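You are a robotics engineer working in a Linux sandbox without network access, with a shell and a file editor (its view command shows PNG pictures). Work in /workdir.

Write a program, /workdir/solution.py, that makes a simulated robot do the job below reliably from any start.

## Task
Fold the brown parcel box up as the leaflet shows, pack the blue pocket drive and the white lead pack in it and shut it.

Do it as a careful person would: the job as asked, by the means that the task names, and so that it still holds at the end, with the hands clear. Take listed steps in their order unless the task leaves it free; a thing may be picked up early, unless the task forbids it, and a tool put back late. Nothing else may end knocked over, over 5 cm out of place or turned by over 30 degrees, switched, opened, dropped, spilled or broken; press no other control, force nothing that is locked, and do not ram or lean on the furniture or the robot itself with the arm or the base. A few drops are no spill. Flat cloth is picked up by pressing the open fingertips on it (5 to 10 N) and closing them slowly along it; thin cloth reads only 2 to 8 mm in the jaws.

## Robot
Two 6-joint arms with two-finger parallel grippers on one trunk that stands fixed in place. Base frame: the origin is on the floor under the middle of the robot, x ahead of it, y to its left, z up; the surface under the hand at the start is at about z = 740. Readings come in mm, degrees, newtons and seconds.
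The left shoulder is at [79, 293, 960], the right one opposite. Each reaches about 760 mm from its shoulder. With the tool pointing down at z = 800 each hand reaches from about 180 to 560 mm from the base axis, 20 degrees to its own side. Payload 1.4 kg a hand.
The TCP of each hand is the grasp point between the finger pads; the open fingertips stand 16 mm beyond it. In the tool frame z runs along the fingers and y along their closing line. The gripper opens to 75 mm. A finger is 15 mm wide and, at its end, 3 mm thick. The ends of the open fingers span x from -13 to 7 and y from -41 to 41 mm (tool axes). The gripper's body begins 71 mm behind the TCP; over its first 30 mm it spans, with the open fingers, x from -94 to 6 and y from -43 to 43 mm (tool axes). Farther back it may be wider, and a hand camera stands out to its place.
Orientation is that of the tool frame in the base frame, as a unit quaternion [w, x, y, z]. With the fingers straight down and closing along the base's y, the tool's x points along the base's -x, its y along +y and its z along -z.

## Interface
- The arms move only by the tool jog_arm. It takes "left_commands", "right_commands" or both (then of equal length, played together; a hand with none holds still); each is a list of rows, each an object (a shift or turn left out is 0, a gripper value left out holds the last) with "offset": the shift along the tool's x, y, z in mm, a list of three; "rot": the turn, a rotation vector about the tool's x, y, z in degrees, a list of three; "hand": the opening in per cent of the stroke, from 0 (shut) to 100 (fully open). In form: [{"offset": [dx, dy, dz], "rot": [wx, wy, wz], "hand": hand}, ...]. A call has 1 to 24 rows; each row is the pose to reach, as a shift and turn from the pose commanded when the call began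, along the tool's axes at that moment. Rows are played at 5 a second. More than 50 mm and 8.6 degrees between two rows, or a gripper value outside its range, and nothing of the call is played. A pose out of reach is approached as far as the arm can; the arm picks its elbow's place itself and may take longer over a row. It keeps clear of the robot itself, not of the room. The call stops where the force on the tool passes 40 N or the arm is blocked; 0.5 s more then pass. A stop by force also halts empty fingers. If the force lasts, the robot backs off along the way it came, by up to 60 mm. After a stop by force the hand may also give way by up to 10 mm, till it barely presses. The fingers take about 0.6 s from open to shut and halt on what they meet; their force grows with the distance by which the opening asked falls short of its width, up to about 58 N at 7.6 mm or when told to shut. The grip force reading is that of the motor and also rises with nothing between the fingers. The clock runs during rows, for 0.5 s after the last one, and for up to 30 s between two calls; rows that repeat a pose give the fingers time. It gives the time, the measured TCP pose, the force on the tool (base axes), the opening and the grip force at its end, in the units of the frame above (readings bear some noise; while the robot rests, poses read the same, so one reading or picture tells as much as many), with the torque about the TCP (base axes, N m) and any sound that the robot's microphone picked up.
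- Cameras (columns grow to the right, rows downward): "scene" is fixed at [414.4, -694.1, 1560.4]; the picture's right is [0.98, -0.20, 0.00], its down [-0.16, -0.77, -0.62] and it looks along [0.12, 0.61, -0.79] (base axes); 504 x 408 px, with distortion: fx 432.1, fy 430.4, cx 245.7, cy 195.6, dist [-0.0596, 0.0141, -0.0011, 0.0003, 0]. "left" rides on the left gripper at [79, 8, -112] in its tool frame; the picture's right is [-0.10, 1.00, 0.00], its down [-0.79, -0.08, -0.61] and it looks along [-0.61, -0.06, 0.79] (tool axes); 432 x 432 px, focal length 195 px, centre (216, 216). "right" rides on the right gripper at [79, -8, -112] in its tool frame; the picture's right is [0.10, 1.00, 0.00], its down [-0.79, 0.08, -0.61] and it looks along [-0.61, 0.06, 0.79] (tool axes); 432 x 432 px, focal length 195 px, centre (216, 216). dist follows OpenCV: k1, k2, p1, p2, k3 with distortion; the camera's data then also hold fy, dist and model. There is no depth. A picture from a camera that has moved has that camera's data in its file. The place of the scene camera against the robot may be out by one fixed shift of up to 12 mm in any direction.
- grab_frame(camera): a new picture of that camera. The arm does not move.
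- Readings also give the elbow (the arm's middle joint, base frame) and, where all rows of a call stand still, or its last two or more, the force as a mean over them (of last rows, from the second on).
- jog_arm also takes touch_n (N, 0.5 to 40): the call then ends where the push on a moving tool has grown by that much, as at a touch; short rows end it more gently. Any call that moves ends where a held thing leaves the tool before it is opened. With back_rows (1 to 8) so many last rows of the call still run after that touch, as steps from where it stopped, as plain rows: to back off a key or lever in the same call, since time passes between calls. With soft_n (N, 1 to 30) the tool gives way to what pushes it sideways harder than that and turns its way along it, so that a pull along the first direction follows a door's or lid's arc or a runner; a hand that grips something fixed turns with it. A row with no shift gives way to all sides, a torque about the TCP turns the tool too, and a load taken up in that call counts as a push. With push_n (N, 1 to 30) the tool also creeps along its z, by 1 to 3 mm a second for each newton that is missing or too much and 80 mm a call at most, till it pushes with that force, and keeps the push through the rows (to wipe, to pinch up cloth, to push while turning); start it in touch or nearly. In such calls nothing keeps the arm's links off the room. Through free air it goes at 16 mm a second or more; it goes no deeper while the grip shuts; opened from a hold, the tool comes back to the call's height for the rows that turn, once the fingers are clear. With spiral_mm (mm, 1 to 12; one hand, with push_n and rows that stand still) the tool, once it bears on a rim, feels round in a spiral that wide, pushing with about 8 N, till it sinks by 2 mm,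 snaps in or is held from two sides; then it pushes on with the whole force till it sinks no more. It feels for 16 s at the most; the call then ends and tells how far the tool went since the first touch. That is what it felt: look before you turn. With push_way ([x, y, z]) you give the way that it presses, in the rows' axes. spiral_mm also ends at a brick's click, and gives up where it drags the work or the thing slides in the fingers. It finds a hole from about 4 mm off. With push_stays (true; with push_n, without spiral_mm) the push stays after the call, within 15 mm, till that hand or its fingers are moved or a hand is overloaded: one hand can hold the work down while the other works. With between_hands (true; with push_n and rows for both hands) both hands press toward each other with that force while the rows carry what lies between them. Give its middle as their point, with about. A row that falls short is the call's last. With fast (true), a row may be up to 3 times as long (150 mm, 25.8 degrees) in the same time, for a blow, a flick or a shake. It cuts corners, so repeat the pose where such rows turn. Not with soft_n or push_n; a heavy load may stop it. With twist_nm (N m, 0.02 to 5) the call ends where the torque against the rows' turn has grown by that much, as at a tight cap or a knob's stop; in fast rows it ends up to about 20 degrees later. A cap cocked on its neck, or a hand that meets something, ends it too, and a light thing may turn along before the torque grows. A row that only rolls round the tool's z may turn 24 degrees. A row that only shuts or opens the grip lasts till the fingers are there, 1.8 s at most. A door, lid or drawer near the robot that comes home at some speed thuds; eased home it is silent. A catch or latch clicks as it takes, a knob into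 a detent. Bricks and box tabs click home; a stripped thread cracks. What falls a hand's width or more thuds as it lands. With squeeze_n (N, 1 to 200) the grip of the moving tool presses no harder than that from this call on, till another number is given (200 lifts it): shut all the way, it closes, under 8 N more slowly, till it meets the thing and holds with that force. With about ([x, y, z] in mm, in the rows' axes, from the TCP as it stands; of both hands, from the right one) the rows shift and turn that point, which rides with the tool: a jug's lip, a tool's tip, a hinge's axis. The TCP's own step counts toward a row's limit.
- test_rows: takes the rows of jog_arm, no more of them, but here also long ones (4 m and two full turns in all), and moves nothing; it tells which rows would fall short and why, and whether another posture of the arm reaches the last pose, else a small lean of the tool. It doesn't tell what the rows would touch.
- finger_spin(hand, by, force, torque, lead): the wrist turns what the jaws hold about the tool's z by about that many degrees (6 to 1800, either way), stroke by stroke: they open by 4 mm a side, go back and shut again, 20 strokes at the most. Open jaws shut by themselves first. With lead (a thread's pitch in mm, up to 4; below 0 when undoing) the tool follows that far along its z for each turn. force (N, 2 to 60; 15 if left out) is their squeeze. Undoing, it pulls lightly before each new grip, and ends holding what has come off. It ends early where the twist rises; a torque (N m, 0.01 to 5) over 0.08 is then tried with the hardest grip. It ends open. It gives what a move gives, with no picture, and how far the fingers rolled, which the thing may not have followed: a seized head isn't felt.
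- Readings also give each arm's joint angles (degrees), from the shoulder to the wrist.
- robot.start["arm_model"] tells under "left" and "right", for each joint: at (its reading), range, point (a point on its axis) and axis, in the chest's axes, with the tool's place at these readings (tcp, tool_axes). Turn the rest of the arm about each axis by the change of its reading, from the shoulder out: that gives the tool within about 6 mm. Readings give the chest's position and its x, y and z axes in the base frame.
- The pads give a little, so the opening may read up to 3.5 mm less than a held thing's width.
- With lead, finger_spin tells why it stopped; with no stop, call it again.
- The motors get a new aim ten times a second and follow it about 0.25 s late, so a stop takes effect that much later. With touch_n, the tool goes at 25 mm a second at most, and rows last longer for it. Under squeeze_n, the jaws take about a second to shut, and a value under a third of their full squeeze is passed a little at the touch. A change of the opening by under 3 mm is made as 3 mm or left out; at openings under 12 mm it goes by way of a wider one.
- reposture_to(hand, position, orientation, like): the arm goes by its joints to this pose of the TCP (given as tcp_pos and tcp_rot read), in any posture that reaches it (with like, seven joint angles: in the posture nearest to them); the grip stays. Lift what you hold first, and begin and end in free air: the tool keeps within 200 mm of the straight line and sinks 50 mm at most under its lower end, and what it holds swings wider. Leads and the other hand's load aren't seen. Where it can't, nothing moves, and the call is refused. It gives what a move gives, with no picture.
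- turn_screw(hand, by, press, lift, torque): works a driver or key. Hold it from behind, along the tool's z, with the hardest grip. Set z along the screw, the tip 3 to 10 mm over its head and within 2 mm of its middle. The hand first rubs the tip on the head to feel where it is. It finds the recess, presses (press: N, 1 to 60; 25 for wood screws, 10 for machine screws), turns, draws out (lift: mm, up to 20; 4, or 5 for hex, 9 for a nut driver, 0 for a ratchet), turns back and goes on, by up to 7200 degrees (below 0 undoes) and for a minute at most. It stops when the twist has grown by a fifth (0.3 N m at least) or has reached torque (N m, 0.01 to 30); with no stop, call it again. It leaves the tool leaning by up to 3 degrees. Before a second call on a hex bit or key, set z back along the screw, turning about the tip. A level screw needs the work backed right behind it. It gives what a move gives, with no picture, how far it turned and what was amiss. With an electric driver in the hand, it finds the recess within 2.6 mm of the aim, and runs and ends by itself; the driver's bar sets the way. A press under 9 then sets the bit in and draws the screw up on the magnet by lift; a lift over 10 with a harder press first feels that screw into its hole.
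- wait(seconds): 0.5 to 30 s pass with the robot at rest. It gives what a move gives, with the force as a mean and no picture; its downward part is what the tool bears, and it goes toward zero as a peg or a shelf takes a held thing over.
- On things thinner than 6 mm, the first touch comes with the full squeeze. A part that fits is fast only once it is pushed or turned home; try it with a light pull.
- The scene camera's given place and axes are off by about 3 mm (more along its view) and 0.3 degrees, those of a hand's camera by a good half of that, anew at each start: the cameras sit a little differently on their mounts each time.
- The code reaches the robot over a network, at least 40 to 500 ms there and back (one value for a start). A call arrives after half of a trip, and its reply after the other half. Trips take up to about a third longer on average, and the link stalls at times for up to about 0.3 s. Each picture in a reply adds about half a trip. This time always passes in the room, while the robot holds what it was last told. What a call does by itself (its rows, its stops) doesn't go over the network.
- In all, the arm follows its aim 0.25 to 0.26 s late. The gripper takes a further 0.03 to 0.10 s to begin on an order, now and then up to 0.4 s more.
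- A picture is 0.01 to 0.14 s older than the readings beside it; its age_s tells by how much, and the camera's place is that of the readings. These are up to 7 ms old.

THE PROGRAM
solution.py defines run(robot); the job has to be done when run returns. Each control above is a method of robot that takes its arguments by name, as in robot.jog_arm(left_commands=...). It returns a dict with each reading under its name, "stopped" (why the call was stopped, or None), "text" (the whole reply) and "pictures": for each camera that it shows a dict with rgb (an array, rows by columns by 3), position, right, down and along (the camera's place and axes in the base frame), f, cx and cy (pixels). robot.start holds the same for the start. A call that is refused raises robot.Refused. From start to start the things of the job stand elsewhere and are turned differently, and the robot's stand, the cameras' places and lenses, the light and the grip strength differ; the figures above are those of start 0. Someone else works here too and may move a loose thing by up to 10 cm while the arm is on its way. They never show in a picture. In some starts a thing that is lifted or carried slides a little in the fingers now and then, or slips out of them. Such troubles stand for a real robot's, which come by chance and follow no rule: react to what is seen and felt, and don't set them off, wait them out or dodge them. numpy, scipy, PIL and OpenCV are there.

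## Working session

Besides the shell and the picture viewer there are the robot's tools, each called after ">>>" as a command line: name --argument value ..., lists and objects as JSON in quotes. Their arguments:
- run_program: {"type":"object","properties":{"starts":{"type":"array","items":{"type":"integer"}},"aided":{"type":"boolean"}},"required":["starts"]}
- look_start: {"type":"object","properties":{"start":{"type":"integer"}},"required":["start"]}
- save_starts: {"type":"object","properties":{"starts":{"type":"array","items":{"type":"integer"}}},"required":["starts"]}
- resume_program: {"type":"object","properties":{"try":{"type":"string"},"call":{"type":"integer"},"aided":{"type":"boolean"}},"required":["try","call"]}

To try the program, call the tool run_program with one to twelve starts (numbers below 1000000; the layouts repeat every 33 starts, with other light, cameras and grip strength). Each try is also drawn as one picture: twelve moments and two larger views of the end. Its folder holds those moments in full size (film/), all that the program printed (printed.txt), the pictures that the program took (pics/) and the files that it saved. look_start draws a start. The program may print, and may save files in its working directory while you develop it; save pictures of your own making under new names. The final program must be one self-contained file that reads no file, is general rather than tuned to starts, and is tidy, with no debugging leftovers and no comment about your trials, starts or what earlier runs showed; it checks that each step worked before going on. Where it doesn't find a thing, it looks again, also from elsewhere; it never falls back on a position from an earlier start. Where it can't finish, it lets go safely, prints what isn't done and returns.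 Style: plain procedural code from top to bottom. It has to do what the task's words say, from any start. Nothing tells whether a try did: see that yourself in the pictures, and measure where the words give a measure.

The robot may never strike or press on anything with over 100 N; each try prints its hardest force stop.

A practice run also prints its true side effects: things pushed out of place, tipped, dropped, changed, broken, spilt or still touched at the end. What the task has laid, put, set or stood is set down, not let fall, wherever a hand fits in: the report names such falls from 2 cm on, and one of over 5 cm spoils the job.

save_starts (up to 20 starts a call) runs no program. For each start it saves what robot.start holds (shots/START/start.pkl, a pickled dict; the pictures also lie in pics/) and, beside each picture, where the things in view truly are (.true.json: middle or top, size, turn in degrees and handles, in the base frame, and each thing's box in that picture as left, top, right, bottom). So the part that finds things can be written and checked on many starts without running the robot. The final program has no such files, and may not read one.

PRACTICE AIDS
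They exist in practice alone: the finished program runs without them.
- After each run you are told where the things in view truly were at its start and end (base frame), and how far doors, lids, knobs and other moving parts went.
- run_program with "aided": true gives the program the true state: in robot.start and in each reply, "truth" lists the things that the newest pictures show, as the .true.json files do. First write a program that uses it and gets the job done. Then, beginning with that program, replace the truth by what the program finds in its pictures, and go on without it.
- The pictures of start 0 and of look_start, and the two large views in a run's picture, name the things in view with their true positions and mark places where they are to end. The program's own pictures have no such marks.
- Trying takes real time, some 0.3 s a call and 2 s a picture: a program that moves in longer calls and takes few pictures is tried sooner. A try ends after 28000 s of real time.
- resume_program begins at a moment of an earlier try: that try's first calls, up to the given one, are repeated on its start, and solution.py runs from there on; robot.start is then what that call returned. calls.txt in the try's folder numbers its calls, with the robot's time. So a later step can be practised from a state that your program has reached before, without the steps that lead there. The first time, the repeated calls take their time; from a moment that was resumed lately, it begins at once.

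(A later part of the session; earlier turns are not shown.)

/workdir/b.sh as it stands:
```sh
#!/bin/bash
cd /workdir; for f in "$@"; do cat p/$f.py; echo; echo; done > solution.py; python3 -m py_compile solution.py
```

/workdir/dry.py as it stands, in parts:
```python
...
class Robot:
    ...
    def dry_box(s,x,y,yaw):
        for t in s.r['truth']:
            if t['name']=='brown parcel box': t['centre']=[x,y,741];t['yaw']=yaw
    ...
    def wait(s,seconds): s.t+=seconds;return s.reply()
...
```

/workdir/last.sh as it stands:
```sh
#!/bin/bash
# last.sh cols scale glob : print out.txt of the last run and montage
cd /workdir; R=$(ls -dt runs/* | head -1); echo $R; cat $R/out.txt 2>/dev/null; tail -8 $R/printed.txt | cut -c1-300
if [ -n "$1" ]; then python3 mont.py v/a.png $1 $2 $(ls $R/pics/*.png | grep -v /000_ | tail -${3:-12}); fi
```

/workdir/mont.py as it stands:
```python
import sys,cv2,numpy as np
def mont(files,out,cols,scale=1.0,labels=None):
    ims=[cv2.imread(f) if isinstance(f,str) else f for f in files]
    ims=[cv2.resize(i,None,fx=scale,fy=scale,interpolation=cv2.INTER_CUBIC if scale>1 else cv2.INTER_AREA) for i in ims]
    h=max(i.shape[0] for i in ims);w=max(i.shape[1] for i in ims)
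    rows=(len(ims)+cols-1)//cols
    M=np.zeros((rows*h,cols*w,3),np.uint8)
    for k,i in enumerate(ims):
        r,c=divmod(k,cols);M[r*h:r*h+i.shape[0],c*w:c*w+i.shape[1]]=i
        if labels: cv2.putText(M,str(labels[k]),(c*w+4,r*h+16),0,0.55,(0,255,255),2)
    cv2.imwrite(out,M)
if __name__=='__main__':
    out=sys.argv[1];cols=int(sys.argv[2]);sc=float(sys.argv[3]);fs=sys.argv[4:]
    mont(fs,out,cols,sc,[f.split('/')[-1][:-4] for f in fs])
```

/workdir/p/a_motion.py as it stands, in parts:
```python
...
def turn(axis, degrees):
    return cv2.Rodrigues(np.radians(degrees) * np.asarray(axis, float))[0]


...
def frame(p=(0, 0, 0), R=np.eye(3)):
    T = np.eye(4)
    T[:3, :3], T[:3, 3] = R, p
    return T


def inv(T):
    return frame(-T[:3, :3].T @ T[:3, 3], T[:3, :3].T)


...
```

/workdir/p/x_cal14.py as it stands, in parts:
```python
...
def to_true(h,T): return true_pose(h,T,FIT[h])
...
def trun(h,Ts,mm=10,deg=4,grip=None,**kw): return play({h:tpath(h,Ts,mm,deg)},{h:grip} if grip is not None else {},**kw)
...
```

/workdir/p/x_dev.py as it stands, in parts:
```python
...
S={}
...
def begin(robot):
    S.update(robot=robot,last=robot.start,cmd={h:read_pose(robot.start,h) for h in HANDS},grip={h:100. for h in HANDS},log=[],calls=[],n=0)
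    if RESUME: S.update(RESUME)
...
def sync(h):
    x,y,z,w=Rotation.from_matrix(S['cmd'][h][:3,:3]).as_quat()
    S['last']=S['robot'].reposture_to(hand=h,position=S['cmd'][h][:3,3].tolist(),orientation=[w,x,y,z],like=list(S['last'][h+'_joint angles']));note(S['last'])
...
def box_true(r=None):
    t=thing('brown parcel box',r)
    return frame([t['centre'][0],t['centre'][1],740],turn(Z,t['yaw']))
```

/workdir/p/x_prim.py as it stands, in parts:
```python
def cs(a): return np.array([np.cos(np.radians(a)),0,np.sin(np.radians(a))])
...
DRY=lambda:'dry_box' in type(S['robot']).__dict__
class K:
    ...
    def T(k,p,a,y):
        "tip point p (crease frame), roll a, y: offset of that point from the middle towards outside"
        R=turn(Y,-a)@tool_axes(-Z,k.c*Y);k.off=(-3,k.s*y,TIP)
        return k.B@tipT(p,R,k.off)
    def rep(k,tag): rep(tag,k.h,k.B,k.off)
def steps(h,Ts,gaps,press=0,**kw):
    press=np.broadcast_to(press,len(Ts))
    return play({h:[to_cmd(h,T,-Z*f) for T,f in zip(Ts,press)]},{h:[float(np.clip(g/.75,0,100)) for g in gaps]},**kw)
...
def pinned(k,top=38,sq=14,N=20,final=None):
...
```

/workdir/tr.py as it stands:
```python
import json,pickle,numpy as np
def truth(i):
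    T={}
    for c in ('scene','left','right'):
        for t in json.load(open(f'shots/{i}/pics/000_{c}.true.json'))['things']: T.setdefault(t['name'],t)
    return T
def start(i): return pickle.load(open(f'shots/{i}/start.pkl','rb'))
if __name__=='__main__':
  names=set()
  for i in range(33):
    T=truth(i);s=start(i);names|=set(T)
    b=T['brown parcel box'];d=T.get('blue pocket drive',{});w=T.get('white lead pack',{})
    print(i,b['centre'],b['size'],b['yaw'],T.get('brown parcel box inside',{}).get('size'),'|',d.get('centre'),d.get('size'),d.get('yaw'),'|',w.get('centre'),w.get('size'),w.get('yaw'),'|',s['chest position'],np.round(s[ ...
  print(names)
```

>>> resume_program --try "015_start14" --call 35 --aided true

```text
start 14: the program ran to its end; ended at 129 s after 32 calls; force stops 0; side effects: none; picture: runs/016_start14/film.png
truly, at the start (base frame, mm): brown parcel box middle [457.0, -95.0, 741.0], turned -170.0 degrees; blue pocket drive middle [451.0, 251.0, 748.0], turned 68.0 degrees; brown parcel box inside top [458.0, -97.0, 743.0], turned -170.0 degrees; white lead pack middle [299.0, 215.0, 750.0], turned -19.0 degrees; brown parcel box right side middle [350.0, -114.0, 741.0], turned to 0.0 degrees (shut 90.0, open 0.0); brown parcel box right front ear middle [332.0, -8.0, 741.0], turned to -0.0 degrees (shut 90.0, open 0.0); brown parcel box front wall middle [439.0, 9.0, 741.0], turned to -0.0 degrees (shut 90.0, open 0.0); brown parcel box right back ear middle [368.0, -218.0, 741.0], turned to 0.0 degrees (shut 90.0, open 0.0); brown parcel box wall top middle [435.0, 37.0, 741.0], turned to -0.0 degrees (shut 90.0, open 0.0); brown parcel box inner wall middle [430.0, 64.0, 741.0], turned to 0.0 degrees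 (shut 90.0, open 0.0); brown parcel box back wall middle [475.0, -200.0, 741.0], turned to -0.0 degrees (shut 90.0, open 0.0); brown parcel box left side middle [565.0, -77.0, 741.0], turned to 0.0 degrees (shut 90.0, open 0.0); brown parcel box left front ear middle [546.0, 29.0, 741.0], turned to -0.0 degrees (shut 90.0, open 0.0); brown parcel box right lid wing middle [396.0, -320.0, 741.0], turned to 0.0 degrees (shut 90.0, open 0.0); brown parcel box left back ear middle [582.0, -181.0, 741.0], turned to 0.0 degrees (shut 90.0, open 0.0); brown parcel box lid middle [493.0, -300.0, 741.0], turned to 0.0 degrees (shut 90.0, open 0.0)
truly, at the end (base frame, mm): brown parcel box middle [358.0, -183.0, 742.0], turned -162.0 degrees; blue pocket drive middle [451.0, 251.0, 748.0], turned 68.0 degrees; brown parcel box inside top [359.0, -185.0, 743.0], turned -162.0 degrees; white lead pack middle [299.0, 215.0, 750.0], turned -19.0 degrees; brown parcel box left side middle [439.0, -157.0, 766.0], turned to 88.0 degrees (shut 90.0, open 0.0); brown parcel box left back ear middle [477.0, -256.0, 766.0], turned to -12.3 degrees (shut 90.0, open 0.0); brown parcel box left front ear middle [412.0, -54.0, 766.0], turned to -12.0 degrees (shut 90.0, open 0.0); brown parcel box back wall middle [391.0, -285.0, 742.0], turned to -0.0 degrees (shut 90.0, open 0.0); brown parcel box front wall middle [325.0, -82.0, 742.0], turned to 0.1 degrees (shut 90.0, open 0.0); brown parcel box wall top middle [317.0, -56.0, 742.0], turned to -0.1 degrees (shut 90.0, open 0.0); brown parcel box inner wall middle [308.0, -30.0, 742.0], turned to -0.0 degrees (shut 90.0, open 0.0); brown parcel box right side middle [255.0, -217.0, 742.0], turned to 0.4 degrees (shut 90.0, open 0.0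); brown parcel box left lid wing middle [516.0, -354.0, 742.0], turned to 0.2 degrees (shut 90.0, open 0.0); brown parcel box right back ear middle [287.0, -317.0, 742.0], turned to 0.6 degrees (shut 90.0, open 0.0); brown parcel box right front ear middle [222.0, -115.0, 742.0], turned to 0.3 degrees (shut 90.0, open 0.0); brown parcel box lid middle [422.0, -381.0, 741.0], turned to 0.0 degrees (shut 90.0, open 0.0)
truly, parts that move: brown parcel box right side turns from 90 (shut) to 0 (open) degrees: 0 at the start, 0 to 0.4 on the way, 0.4 at the end; brown parcel box right front ear turns from 90 (shut) to 0 (open) degrees: -0 at the start, -0 to 0.4 on the way, 0.3 at the end; brown parcel box front wall turns from 90 (shut) to 0 (open) degrees: -0 at the start, -0 to 0.4 on the way, 0.1 at the end; brown parcel box right back ear turns from 90 (shut) to 0 (open) degrees: 0 at the start, 0 to 0.7 on the way, 0.6 at the end; brown parcel box wall top turns from 90 (shut) to 0 (open) degrees: -0 at the start, -0.1 to -0 on the way, -0.1 at the end; brown parcel box inner wall turns from 90 (shut) to 0 (open) degrees: 0 at the start, 0 to 0 on the way, -0 at the end; brown parcel box back wall turns from 90 (shut) to 0 (open) degrees: -0 at the start, -0 to 0.1 on the way, -0 at the end; brown parcel box left side turns from 90 (shut) to 0 (open) degrees: 0 at the start, 0 to 147.4 on the way, 88 at the end
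```

```bash
cd /workdir; ./last.sh 2 1.3 2
```

```text
runs/016_start14
4 pinch r tip [ 2.3 -0.1 38.9] cmd [ 2.9 -0.1 37.4] F [0.4 0.7 1.2] gap 2.0 (350.0, -184.0, 741.0, -163.0, 0) {'side-': 84.3}
5 roll 130 r tip [-11.8  -2.   28.5] cmd [-23.3  -0.1  17.7] F [1.6 1.5 5.3] gap 2.0 (366.0, -182.0, 741.0, -163.0, 0) {'side-': 133.2}
6 wait r tip [-11.8  -2.   28.5] cmd [-23.3  -0.1  17.7] F [0.8 0.8 5.1] gap 2.0 (366.0, -182.0, 741.0, -163.0, 0) {'side-': 133.3}
7 roll 140 r tip [-17.7   0.5  24.1] cmd [-27.7  -0.1  10.8] F [ 1.6 -0.5  6.1] gap 2.2 (364.0, -182.0, 741.0, -163.0, 0) {'side-': 141.5, 'bear-': -9.9, 'fear-': -9.8}
8 wait r tip [-18.1   0.5  23.8] cmd [-27.7  -0.1  10.8] F [ 1.7 -0.3  5. ] gap 2.2 (364.0, -182.0, 741.0, -163.0, 0) {'side-': 142.1, 'bear-': -12.4, 'fear-': -12.2}
  UNREACH right [ 35.  50. 158. -83.  15. -80.] -0.07044901230477763
  UNREACH right [ 35.  51. 158. -86.  15. -80.] -2.72537756595473
  !! 96.4 ["right hand out of reach, approached as far as the arm can: row 9 (row 9: the arm would meet the robot's body; short by 3.0 mm and 2.0 degrees)"]
9 roll 148 r tip [-20.4   0.6  21. ] cmd [-20.4   0.6  21. ] F [ 2.  -0.1  6.9] gap 2.2 (363.0, -182.0, 741.0, -163.0, 0) {'side-': 146.1, 'bear-': -21.6, 'fear-': -21.4}
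10 wait r tip [-20.6   0.8  20.8] cmd [-20.4   0.6  21. ] F [-0.7 -1.6  5.2] gap 2.0 (363.0, -182.0, 741.0, -163.0, 0) {'side-': 147.2, 'bear-': -26.4, 'fear-': -26.0}
  UNREACH right [ 35.  51. 158. -86.  15. -80.] -2.72537756595473
  UNREACH right [ 35.  52. 158. -87.  15. -80.] -4.698966313203741
  UNREACH right [ 35.  54. 158. -89.  15. -81.] -6.65464801143375
  UNREACH right [ 35.  55. 158. -91.  16. -81.] -8.589965535893427
  UNREACH right [ 35.  56. 158. -93.  16. -81.] -10.502556518082798
  UNREACH right [ 35.  58. 157. -95.  16. -81.] -12.390174403241389
  UNREACH right [ 35.  59. 157. -97.  16. -81.] -14.250707257521569
  UNREACH right [ 36.  60. 157. -99.  16. -81.] -16.082193955291743
  UNREACH right [  36.   61.  157. -100.   17.  -81.] -17.882837475808827
  UNREACH right [  36.   63.  157. -102.   17.  -82.] -19.651015143575066
  !! 104.2 ["right hand out of reach, approached as far as the arm can: row 1 (row 1: the arm would meet the robot's body; short by 10.0 mm and 0.0 degrees)"]
11 roll 154 r tip [-20.6   0.8  20.8] cmd [-20.6   0.8  20.8] F [ 0.9 -1.   5.4] gap 2.0 (363.0, -182.0, 741.0, -163.0, 0) {'side-': 147.3, 'bear-': -26.7, 'fear-': -26.2}
12 wait r tip [-20.6   0.8  20.8] cmd [-20.6   0.8  20.8] F [-0.7 -1.7  5.2] gap 2.0 (363.0, -182.0, 741.0, -163.0, 0) {'side-': 147.3, 'bear-': -27.0, 'fear-': -26.5}
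  UNREACH right [ 36.  57. 159. -99.  17. -82.] -16.1947875869934
  !! 107.9  hand out of reach, approached as far as the arm can: row 1 (row 1: the arm can't take that pose from this posture; short by 8.0 mm and 3.0 degrees)"]
15 back r tip [-20.6   0.8  20.8] cmd [-20.6   0.8  20.8] F [ 0.1 -1.5  5.1] gap 2.0 (363.0, -182.0, 741.0, -163.0, 0) {'side-': 147.4, 'bear-': -27.2, 'fear-': -26.7}
16 open r tip [-4.  -1.  23.3] cmd [ 2.9 -0.1 37.4] F [-2.8 -0.1  0.3] gap 37.1 (358.0, -183.0, 742.0, -162.0, 0) {'side-': 88.0, 'bear-': -12.3, 'fear-': -12.0}
17 wait r tip [-3.8 -1.  23.2] cmd [ 2.9 -0.1 37.4] F [-1.8 -0.8  0. ] gap 37.1 (358.0, -183.0, 742.0, -162.0, 0) {'side-': 88.0, 'bear-': -12.3, 'fear-': -12.0}
-300 [-0. -1. -0.] 756 right hand would fall short: row 2 (row 2: the arm would meet the robot's body; short by 14.0 mm and 0.0 degrees; no clear posture reaches the last pose from here; it does with the tool turned by [0.0, 15.0, 0.0] degrees about the base axes)
-300 [-0. -1. -0.] 820 right hand would fall short: row 2 (row 2: the arm would meet the robot's body; short by 3.0 mm and 0.0 degrees; no clear posture reaches the last pose from here; it does with the tool turned by [-11.0, 11.0, 0.0] degrees about the base axes)
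-300 [-1. -0. -0.] 756 right hand would fall short: row 2 (row 2: the arm would meet the robot's body; short by 7.0 mm and 0.0 degrees; no clear posture reaches the last pose from here; it does with the tool turned by [-11.0, 11.0, 0.0] degrees about the base axes)
-300 [-1. -0. -0.] 820 right hand would fall short: row 2 (row 2: the arm would meet the robot's body; short by 26.0 mm and 0.0 degrees; no clear posture reaches the last pose from here; it does with the tool turned by [-11.0, 11.0, 0.0] degrees about the base axes)
-300 [0. 1. 0.] 756 right hand would fall short: row 1, 2 (row 1: joint 6 at its end (1 is at the shoulder); short by 178.0 mm and 128.0 degrees; no clear posture reaches the last pose from here; it does with the tool turned by [0.0, 15.0, 0.0] degrees about the base axes)
-300 [0. 1. 0.] 820 right hand would fall short: row 1, 2 (row 1: joint 6 at its end (1 is at the shoulder); short by 164.0 mm and 128.0 degrees; no clear posture reaches the last pose from here; it does with the tool turned by [0.0, 15.0, 0.0] degrees about the base axes)
-150 [-0. -1. -0.] 756 right hand would fall short: row 2 (row 2: the arm would meet the robot's body; short by 14.0 mm and 0.0 degrees; no clear posture reaches the last pose from here; it does with the tool turned by [0.0, 15.0, 0.0] degrees about the base axes)
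-150 [-0. -1. -0.] 820 right hand would fall short: row 2 (row 2: the arm would meet the robot's body; short by 5.0 mm and 0.0 degrees; no clear posture reaches the last pose from here; it does with the tool turned by [-11.0, 11.0, 0.0] degrees about the base axes)
-150 [-1. -0. -0.] 756 every row is in reach
-150 [-1. -0. -0.] 820 every row is in reach
0 [-0. -1. -0.] 756 right hand would fall short: row 2 (row 2: the arm would meet the robot's body; short by 16.0 mm and 0.0 degrees; no clear posture reaches the last pose from here; it does with the tool turned by [0.0, 15.0, 0.0] degrees about the base axes)
0 [-0. -1. -0.] 820 right hand would fall short: row 2 (row 2: the arm would meet the robot's body; short by 5.0 mm and 0.0 degrees; no clear posture reaches the last pose from here; it does with the tool turned by [0.0, 15.0, 0.0] degrees about the base axes)
0 [-1. -0. -0.] 756 every row is in reach
0 [-1. -0. -0.] 820 every row is in reach
```

```bash
cd /workdir
cat >> p/x_prim.py <<'E'
def carry(h,name,cam,x,y,yaw,along=0):
    k=K(h,name,cam);B=box_true();G=frame((x,y,740),turn(Z,yaw))@inv(B);c=np.array([30*np.cos(np.radians(k.th)),along,0])
    trun(h,[k.T(c+Z*90,0,0)],grip=50,mm=40,deg=8);trun(h,[k.T(c+Z*28,0,0)],mm=25)
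    A=k.T((0,along,28),0,0);steps(h,[A]*4,[0],squeeze_n=200);k.rep('pinch')
    trun(h,[frame(Z*2)@A,frame(Z*2)@G@A,G@A],mm=20,deg=4);steps(h,[G@A]*3,[35]);trun(h,[frame(Z*60)@G@A],mm=30);k.rep('carried')
    if DRY(): S['robot'].dry_box(x,y,yaw)
E
cat > p/e5.py <<'E'
def run(robot):
    begin(robot);h='right';sync(h);trun(h,[frame(Z*70)@to_true(h,S['cmd'][h])],mm=30)
    carry(h,'side-',-Y,375,-170,180)
    for i in range(5):
        k=K(h,'side+',-Y)
        if DRY(): k.th=[0,9,30,46,78,90][i]
        if k.th>42: break
        pinned(k,top=25 if k.th<4 else 38,sq=12 if k.th<35 else 22)
    E=lambda t,r:r*cs(t)+(0,0,1.5)
    for dw in (0,0,5,20,30):
        k=K(h,'side+',-Y);t0=max(k.th,62)
        if not dw and k.th<55: trun(h,[k.T(E(t0,80),t0-90,0)],grip=50,mm=30,deg=8)
        trun(h,[k.T(E(t0,34),t0-90,0)],grip=50);steps(h,[k.T(E(t0,34),t0-90,0)]*3,[0],squeeze_n=200);k.rep('pinch')
        trun(h,[k.T(E(t,34)-Z*(t-60)*.1,t-90,0) for t in np.linspace(t0,120,10)],deg=8);k.rep('roll')
        if dw: wait(dw);k.rep('wait %d'%dw)
        trun(h,[k.T(E(t,34),t-90,0) for t in np.linspace(120,65,9)],deg=8)
        steps(h,[k.T(E(65,34),-25,0)]*3,[37]);k.rep('open')
    wait(30);k.rep('wait')
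    trun(h,[k.T(E(80,100),0,0)],mm=30)
E
./b.sh a_motion b_model x_dev x_cal14 x_prim e5 x_end; python3 dry.py 14 | tail -5; tail -16 runs/016*/calls.txt | head -8
```

```text
DRY reach 3 right [ 28.  75.  20.  81.  -2. -76.] 0
DRY reach 3 right [ 28.  78.  20.  79.  -2. -76.] 0
DRY reach 3 right [ 28.  82.  14.  80.  -2. -76.] -6
DRY reach 3 right [ 28.  82.  14.  80.  -2. -76.] -6 10
dry: calls 55 time 182
52 123.3 s wait
53 124.7 s jog_arm
54 125.0 s test_rows
55 125.3 s test_rows
56 125.6 s test_rows
57 125.9 s test_rows
58 126.2 s test_rows
59 126.5 s test_rows
```

```bash
cd /workdir && ls p runs
```

```text
p:
a_motion.py
b_model.py
e1.py
e2.py
e3.py
e4.py
e5.py
x_cal14.py
x_dev.py
x_end.py
x_prim.py

runs:
003_start0
004_start14
004_start7
005_start14
006_start14
007_start14
008_start14
009_start14
010_start14
011_start14
012_start14
013_start14
014_start14
015_start14
016_start14
```

```bash
cd /workdir && cat p/a_motion.py p/b_model.py
```

```text
import numpy as np
import cv2
from scipy.spatial.transform import Rotation
from scipy.optimize import least_squares

X, Y, Z = np.eye(3)
HANDS = ('left', 'right')
SIDE = {'left': 1.0, 'right': -1.0}
TABLE = 740.0
TIP = 16.0


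class Failed(Exception):
    """A step that could not be done."""


def turn(axis, degrees):
    return cv2.Rodrigues(np.radians(degrees) * np.asarray(axis, float))[0]


def turn_vector(R):
    return np.degrees(Rotation.from_matrix(R).as_rotvec())


def frame(p=(0, 0, 0), R=np.eye(3)):
    T = np.eye(4)
    T[:3, :3], T[:3, 3] = R, p
    return T


def inv(T):
    return frame(-T[:3, :3].T @ T[:3, 3], T[:3, :3].T)


def at(T, points):
    return np.asarray(points, float) @ T[:3, :3].T + T[:3, 3]


def cross(a, b):
    return np.array([a[1] * b[2] - a[2] * b[1], a[2] * b[0] - a[0] * b[2], a[0] * b[1] - a[1] * b[0]])


def unit(v):
    return np.asarray(v, float) / np.linalg.norm(v)


def blend(A, B, t):
    R = A[:3, :3] @ turn(turn_vector(A[:3, :3].T @ B[:3, :3]), t)
    return frame(A[:3, 3] + t * (B[:3, 3] - A[:3, 3]), R)


def apart(A, B):
    return np.linalg.norm(A[:3, 3] - B[:3, 3]), np.linalg.norm(turn_vector(A[:3, :3].T @ B[:3, :3]))


UPPER, FORE, WRIST, FORE_BEND = 264.0, 252.2, 74.0, 103.77
WRIST_IN_TOOL = np.array([-44.0, 0.0, -166.3])
LOW = np.array([-140.0, -88.0, 20.0, -88.0, -88.0, -118.0])
HIGH = np.array([140.0, 118.0, 175.0, 88.0, 88.0, 118.0])


def chain(hand, q):
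    """Points and axes of the six joints, and the tool's pose."""
    swing = turn(Z, q[0])
    out, across = swing[:, 0], swing[:, 1]
    rise = np.radians([90 - q[1], FORE_BEND - q[1] - q[2], 90 - q[1] - q[2] - q[3]])
    links = np.outer(np.cos(rise), out) + np.outer(np.sin(rise), Z)
    base = np.array([60.0, 300.0 * SIDE[hand], 960.0])
    shoulder = base + 20 * out
    elbow = shoulder + UPPER * links[0]
    knuckle = elbow + FORE * links[1]
    wrist = knuckle + WRIST * links[2]
    B = np.column_stack([cross(across, links[2]), across, links[2]])
    R = B @ turn(X, q[4]) @ turn(Z, q[5])
    points = np.array([base, shoulder, elbow, knuckle, wrist, wrist])
    axes = np.array([Z, across, across, across, B[:, 0], R[:, 2]])
    return points, axes, frame(wrist - R @ WRIST_IN_TOOL, R)


def joints_for(hand, T):
    """Joint angles of a tool pose and their least distance from a limit (below 0: out of reach)."""
    R = T[:3, :3]
    wrist = at(T, WRIST_IN_TOOL) - [60.0, 300.0 * SIDE[hand], 960.0]
    swing = np.arctan2(wrist[1], wrist[0])
    out = np.array([np.cos(swing), np.sin(swing), 0.0])
    across = np.array([-out[1], out[0], 0.0])
    lean = np.clip(R[:, 2] @ across, -0.9999, 0.9999)
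    link = unit(R[:, 2] - lean * across)
    hinge = cross(across, link)
    knuckle = wrist - WRIST * link
    r, h = knuckle @ out - 20, knuckle[2]
    d = np.hypot(r, h)
    reach = min(d, UPPER + FORE - 0.01)
    up = np.degrees(np.arctan2(h, r) + np.arccos(np.clip((UPPER**2 + reach**2 - FORE**2) / (2 * UPPER * reach), -1, 1)))
    bend = np.degrees(np.arccos(np.clip((reach**2 - UPPER**2 - FORE**2) / (2 * UPPER * FORE), -1, 1)))
    pitch = (np.degrees(np.arctan2(link[2], link @ out)) + 270) % 360 - 270
    q1, q2 = 90 - up, bend + FORE_BEND - 90
    q = np.array([np.degrees(swing), q1, q2, 90 - q1 - q2 - pitch, -np.degrees(np.arcsin(lean)),
                  np.degrees(np.arctan2(-R[:, 1] @ hinge, R[:, 0] @ hinge))])
    return q, min((q - LOW).min(), (HIGH - q).min()) - (d - reach)


def read_pose(reply, hand):
    w, x, y, z = reply[hand + '_tcp_rot']
    return frame(reply[hand + '_tcp_pos'], Rotation.from_quat([x, y, z, w]).as_matrix())


def read_joints(reply, hand):
    j, s = reply[hand + '_joint angles'], SIDE[hand]
    return np.array([-s * j[0], j[1], j[3], j[4], s * (90 - j[5]), -s * j[6]])


def tool_axes(pointing, back):
    """Tool axes from the way the fingers point and the rough way of the camera's side."""
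    z = unit(pointing)
    x = unit(np.asarray(back, float) - z * (z @ back))
    return np.column_stack([x, cross(z, x), z])


# What is fitted for each arm: joint offsets, shift and tilt of its mount, turn and shift of its camera.
ARM_MEAN = np.array([0, 0.5, 0, 0, 0, 0] + [0, 0, -2] + [0, -1.0] + [0, 0, 0] + [0, 0, 0], float)
ARM_SPREAD = np.array([1.5, 1, 1, 3, 3, 3] + [10, 6, 4] + [0.3, 0.4] + [0.2] * 3 + [1.5] * 3, float)
SAG = np.array([0.03, 0.03, 0.06, 0.2, 0.38, 0.12])
GIVE = np.array([0.22, 0.19, 0.28, 4.4, 4.8, 4.6])
PLAY = np.array([0.0, 0.0, 0.0, 0.1, 0.12, 0.2])


def joint_errors(hand, q, fit):
    """True minus read joint angles: offsets, and sag and play under the arm's weight."""
    points, axes, T = chain(hand, q)
    centres = np.array([points[0], (points[1] + points[2]) / 2, (points[2] + points[3]) / 2,
                        (points[3] + points[4]) / 2, at(T, (-44, 0, -150)), at(T, (-35, 0, -85))])
    weights = np.triu(np.tile([0.0, 14.7, 9.8, 4.9, 3.9, 6.9], (6, 1)))
    lever = (weights @ centres - weights.sum(1)[:, None] * points) / 1000
    torque = lever[:, 0] * axes[:, 1] - lever[:, 1] * axes[:, 0]
    return fit[:6] + SAG * torque + PLAY * np.tanh(torque / 0.05)


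def mount(hand, fit):
    base = np.array([60.0, 300.0 * SIDE[hand], 960.0])
    return frame(base + fit[6:9], turn((*fit[9:11], 0), 1)) @ frame(-base)


def true_pose(hand, read, fit):
    q = joints_for(hand, read)[0]
    return mount(hand, fit) @ chain(hand, q + joint_errors(hand, q, fit))[2]


def command_for(hand, wanted, fit, push=(0, 0, 0)):
    """The pose to command for a true pose and a push at the fingertips, and its distance from the joints' limits."""
    q, margin = joints_for(hand, inv(mount(hand, fit)) @ wanted)
    points, axes, T = chain(hand, q)
    torque = (np.cross(at(T, (-3, 0, TIP)) - points, push) * axes).sum(1) / 1000
    q = q - joint_errors(hand, q, fit) + GIVE * torque
    return chain(hand, q)[2], min((q - LOW).min(), (HIGH - q).min(), margin if q[2] < LOW[2] else 99)
# The blank in its own frame: x across, y from the front wall to the lid, z up from the card's mid-plane.
CARD = 3.0
HALF_X, HALF_Y, WALL, EAR_Y, LID_Y, FLAP_Y, WING_X = 84.0, 81.6, 49.0, 78.3, 130.6, 283.5, 79.4


def both_halves(half):
    return half + [(-x, y) for x, y in half[::-1]]


def list_panels():
    """name: (parent, point on the crease, crease axis, outline), parents first."""
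    panels = {
        'base': (None, None, None, both_halves([(84, -81.6), (84, 81.6)])),
        'front': ('base', (0, -81.6), -X, both_halves([(84, -130.6), (84, -81.6)])),
        'top': ('front', (0, -130.6), -X, both_halves([(81, -137.3), (81, -130.6)])),
        'inner': ('top', (0, -137.3), -X, both_halves([(28.3, -184), (31.3, -187), (60.8, -187), (63.8, -184),
                                                       (78.1, -184), (81, -137.3)])),
        'back': ('base', (0, 81.6), X, both_halves([(84, 81.6), (84, 130.6)])),
        'lid': ('back', (0, 130.6), X, both_halves([(79.4, 130.6), (79.4, 283.5)])),
        'flap': ('lid', (0, 283.5), X, both_halves([(75, 283.5), (62, 323.5)])),
    }
    for s, mark in ((1, '+'), (-1, '-')):
        shapes = {
            'side': ('base', (84, 0), -s * Y, [(84, -78.3), (133, -78.3), (133, 78.3), (84, 78.3)]),
            'fear': ('side' + mark, (0, -78.3), -X, [(87.4, -137.8), (120.5, -137.8), (131.1, -119.8),
                                                     (131.1, -78.3), (87.4, -78.3)]),
            'bear': ('side' + mark, (0, 78.3), X, [(87.4, 78.3), (131.1, 78.3), (131.1, 115.3), (120.8, 134.5),
                                                   (87.4, 134.5)]),
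            'wing': ('lid', (79.4, 0), -s * Y, [(79.4, 137), (92, 141.6), (103.3, 152.7), (120, 179.5), (120, 261),
                                                (79.4, 277)]),
        }
        for name, (parent, point, axis, outline) in shapes.items():
            panels[name + mark] = (parent, (s * point[0], point[1]), axis, [(s * x, y) for x, y in outline[::s]])
    return panels


PANELS = list_panels()
SLOTS = [[(s * x, y) for x, y in [(28.4, -78.2), (28.4, -72.5), (63.6, -72.5), (63.6, -78.2)][::s]] for s in (1, -1)]


def panel_frames(angles):
    """Each panel's frame in the box's frame, for crease angles in degrees (0 is flat)."""
    frames = {}
    for name, (parent, point, axis, _) in PANELS.items():
        if parent is None:
            frames[name] = frame((0, 0, CARD / 2))
        else:
            R, p = turn(axis, angles.get(name, 0.0)), np.array([*point, 0.0])
            frames[name] = frames[parent] @ frame(p - R @ p, R)
    return frames


def edge_samples(step):
    """Points along all cut edges and slots: panel number, point, outward normal."""
    owner, points, normals = [], [], []
    for k, (name, panel) in enumerate(PANELS.items()):
        for outline in [panel[3]] + (SLOTS if name == 'base' else []):
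            corners = np.array([(x, y, 0.0) for x, y in outline])
            for a, b in zip(corners, np.roll(corners, -1, 0)):
                n = int(np.linalg.norm(b - a) / step + 0.3)
                for i in range(n):
                    owner.append(k)
                    points.append(a + (b - a) * (i + 0.5) / n)
                    normals.append(np.cross(unit(b - a), Z))
    return np.array(owner), np.array(points), np.array(normals)


def inside_outline(points, outline):
    x, y = points[:, 0], points[:, 1]
    inside = np.zeros(len(points), bool)
    for (x0, y0), (x1, y1) in zip(outline, outline[1:] + outline[:1]):
        if y0 != y1:
            inside ^= ((y0 > y) != (y1 > y)) & (x < x0 + (y - y0) * (x1 - x0) / (y1 - y0))
    return inside


def first_hit(eye, points, frames):
    """How far along each ray from the eye (1 is at its point) the box is first met; inf where it is missed."""
    nearest = np.full(len(points), np.inf)
    for name, F in frames.items():
        back = inv(F)
        e, p = at(back, eye), at(back, points)
        slope = np.where(np.abs(p[:, 2] - e[2]) < 1e-9, 1e-9, p[:, 2] - e[2])
        for face in (-CARD / 2, CARD / 2):
            t = (face - e[2]) / slope
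            hit = e + t[:, None] * (p - e)
            met = (t > 0) & inside_outline(hit, PANELS[name][3])
            if name == 'base':
                for slot in SLOTS:
                    met &= ~inside_outline(hit, slot)
            nearest = np.where(met, np.minimum(nearest, t), nearest)
    return nearest


def camera_pose(picture):
    u, _, vt = np.linalg.svd(np.column_stack([picture['right'], picture['down'], picture['along']]))
    return frame(picture['position'], u @ vt)


def pixels(picture, points):
    """Pixel places of points given in the camera's frame."""
    depth = np.maximum(points[..., 2], 1.0)
    x, y = points[..., 0] / depth, points[..., 1] / depth
    if 'dist' in picture:
        k1, k2, p1, p2, k3 = picture['dist']
        r = np.minimum(x * x + y * y, 1.5)
        g = 1 + k1 * r + k2 * r**2 + k3 * r**3
        x, y = x * g + 2 * p1 * x * y + p2 * (r + 2 * x * x), y * g + p1 * (r + 2 * y * y) + 2 * p2 * x * y
    return np.stack([picture['f'] * x + picture['cx'], picture.get('fy', picture['f']) * y + picture['cy']], -1)


def sample(image, uv):
    uv = uv.astype(np.float32)
    return cv2.remap(image, uv[..., 0], uv[..., 1], cv2.INTER_LINEAR, borderMode=cv2.BORDER_CONSTANT)
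```

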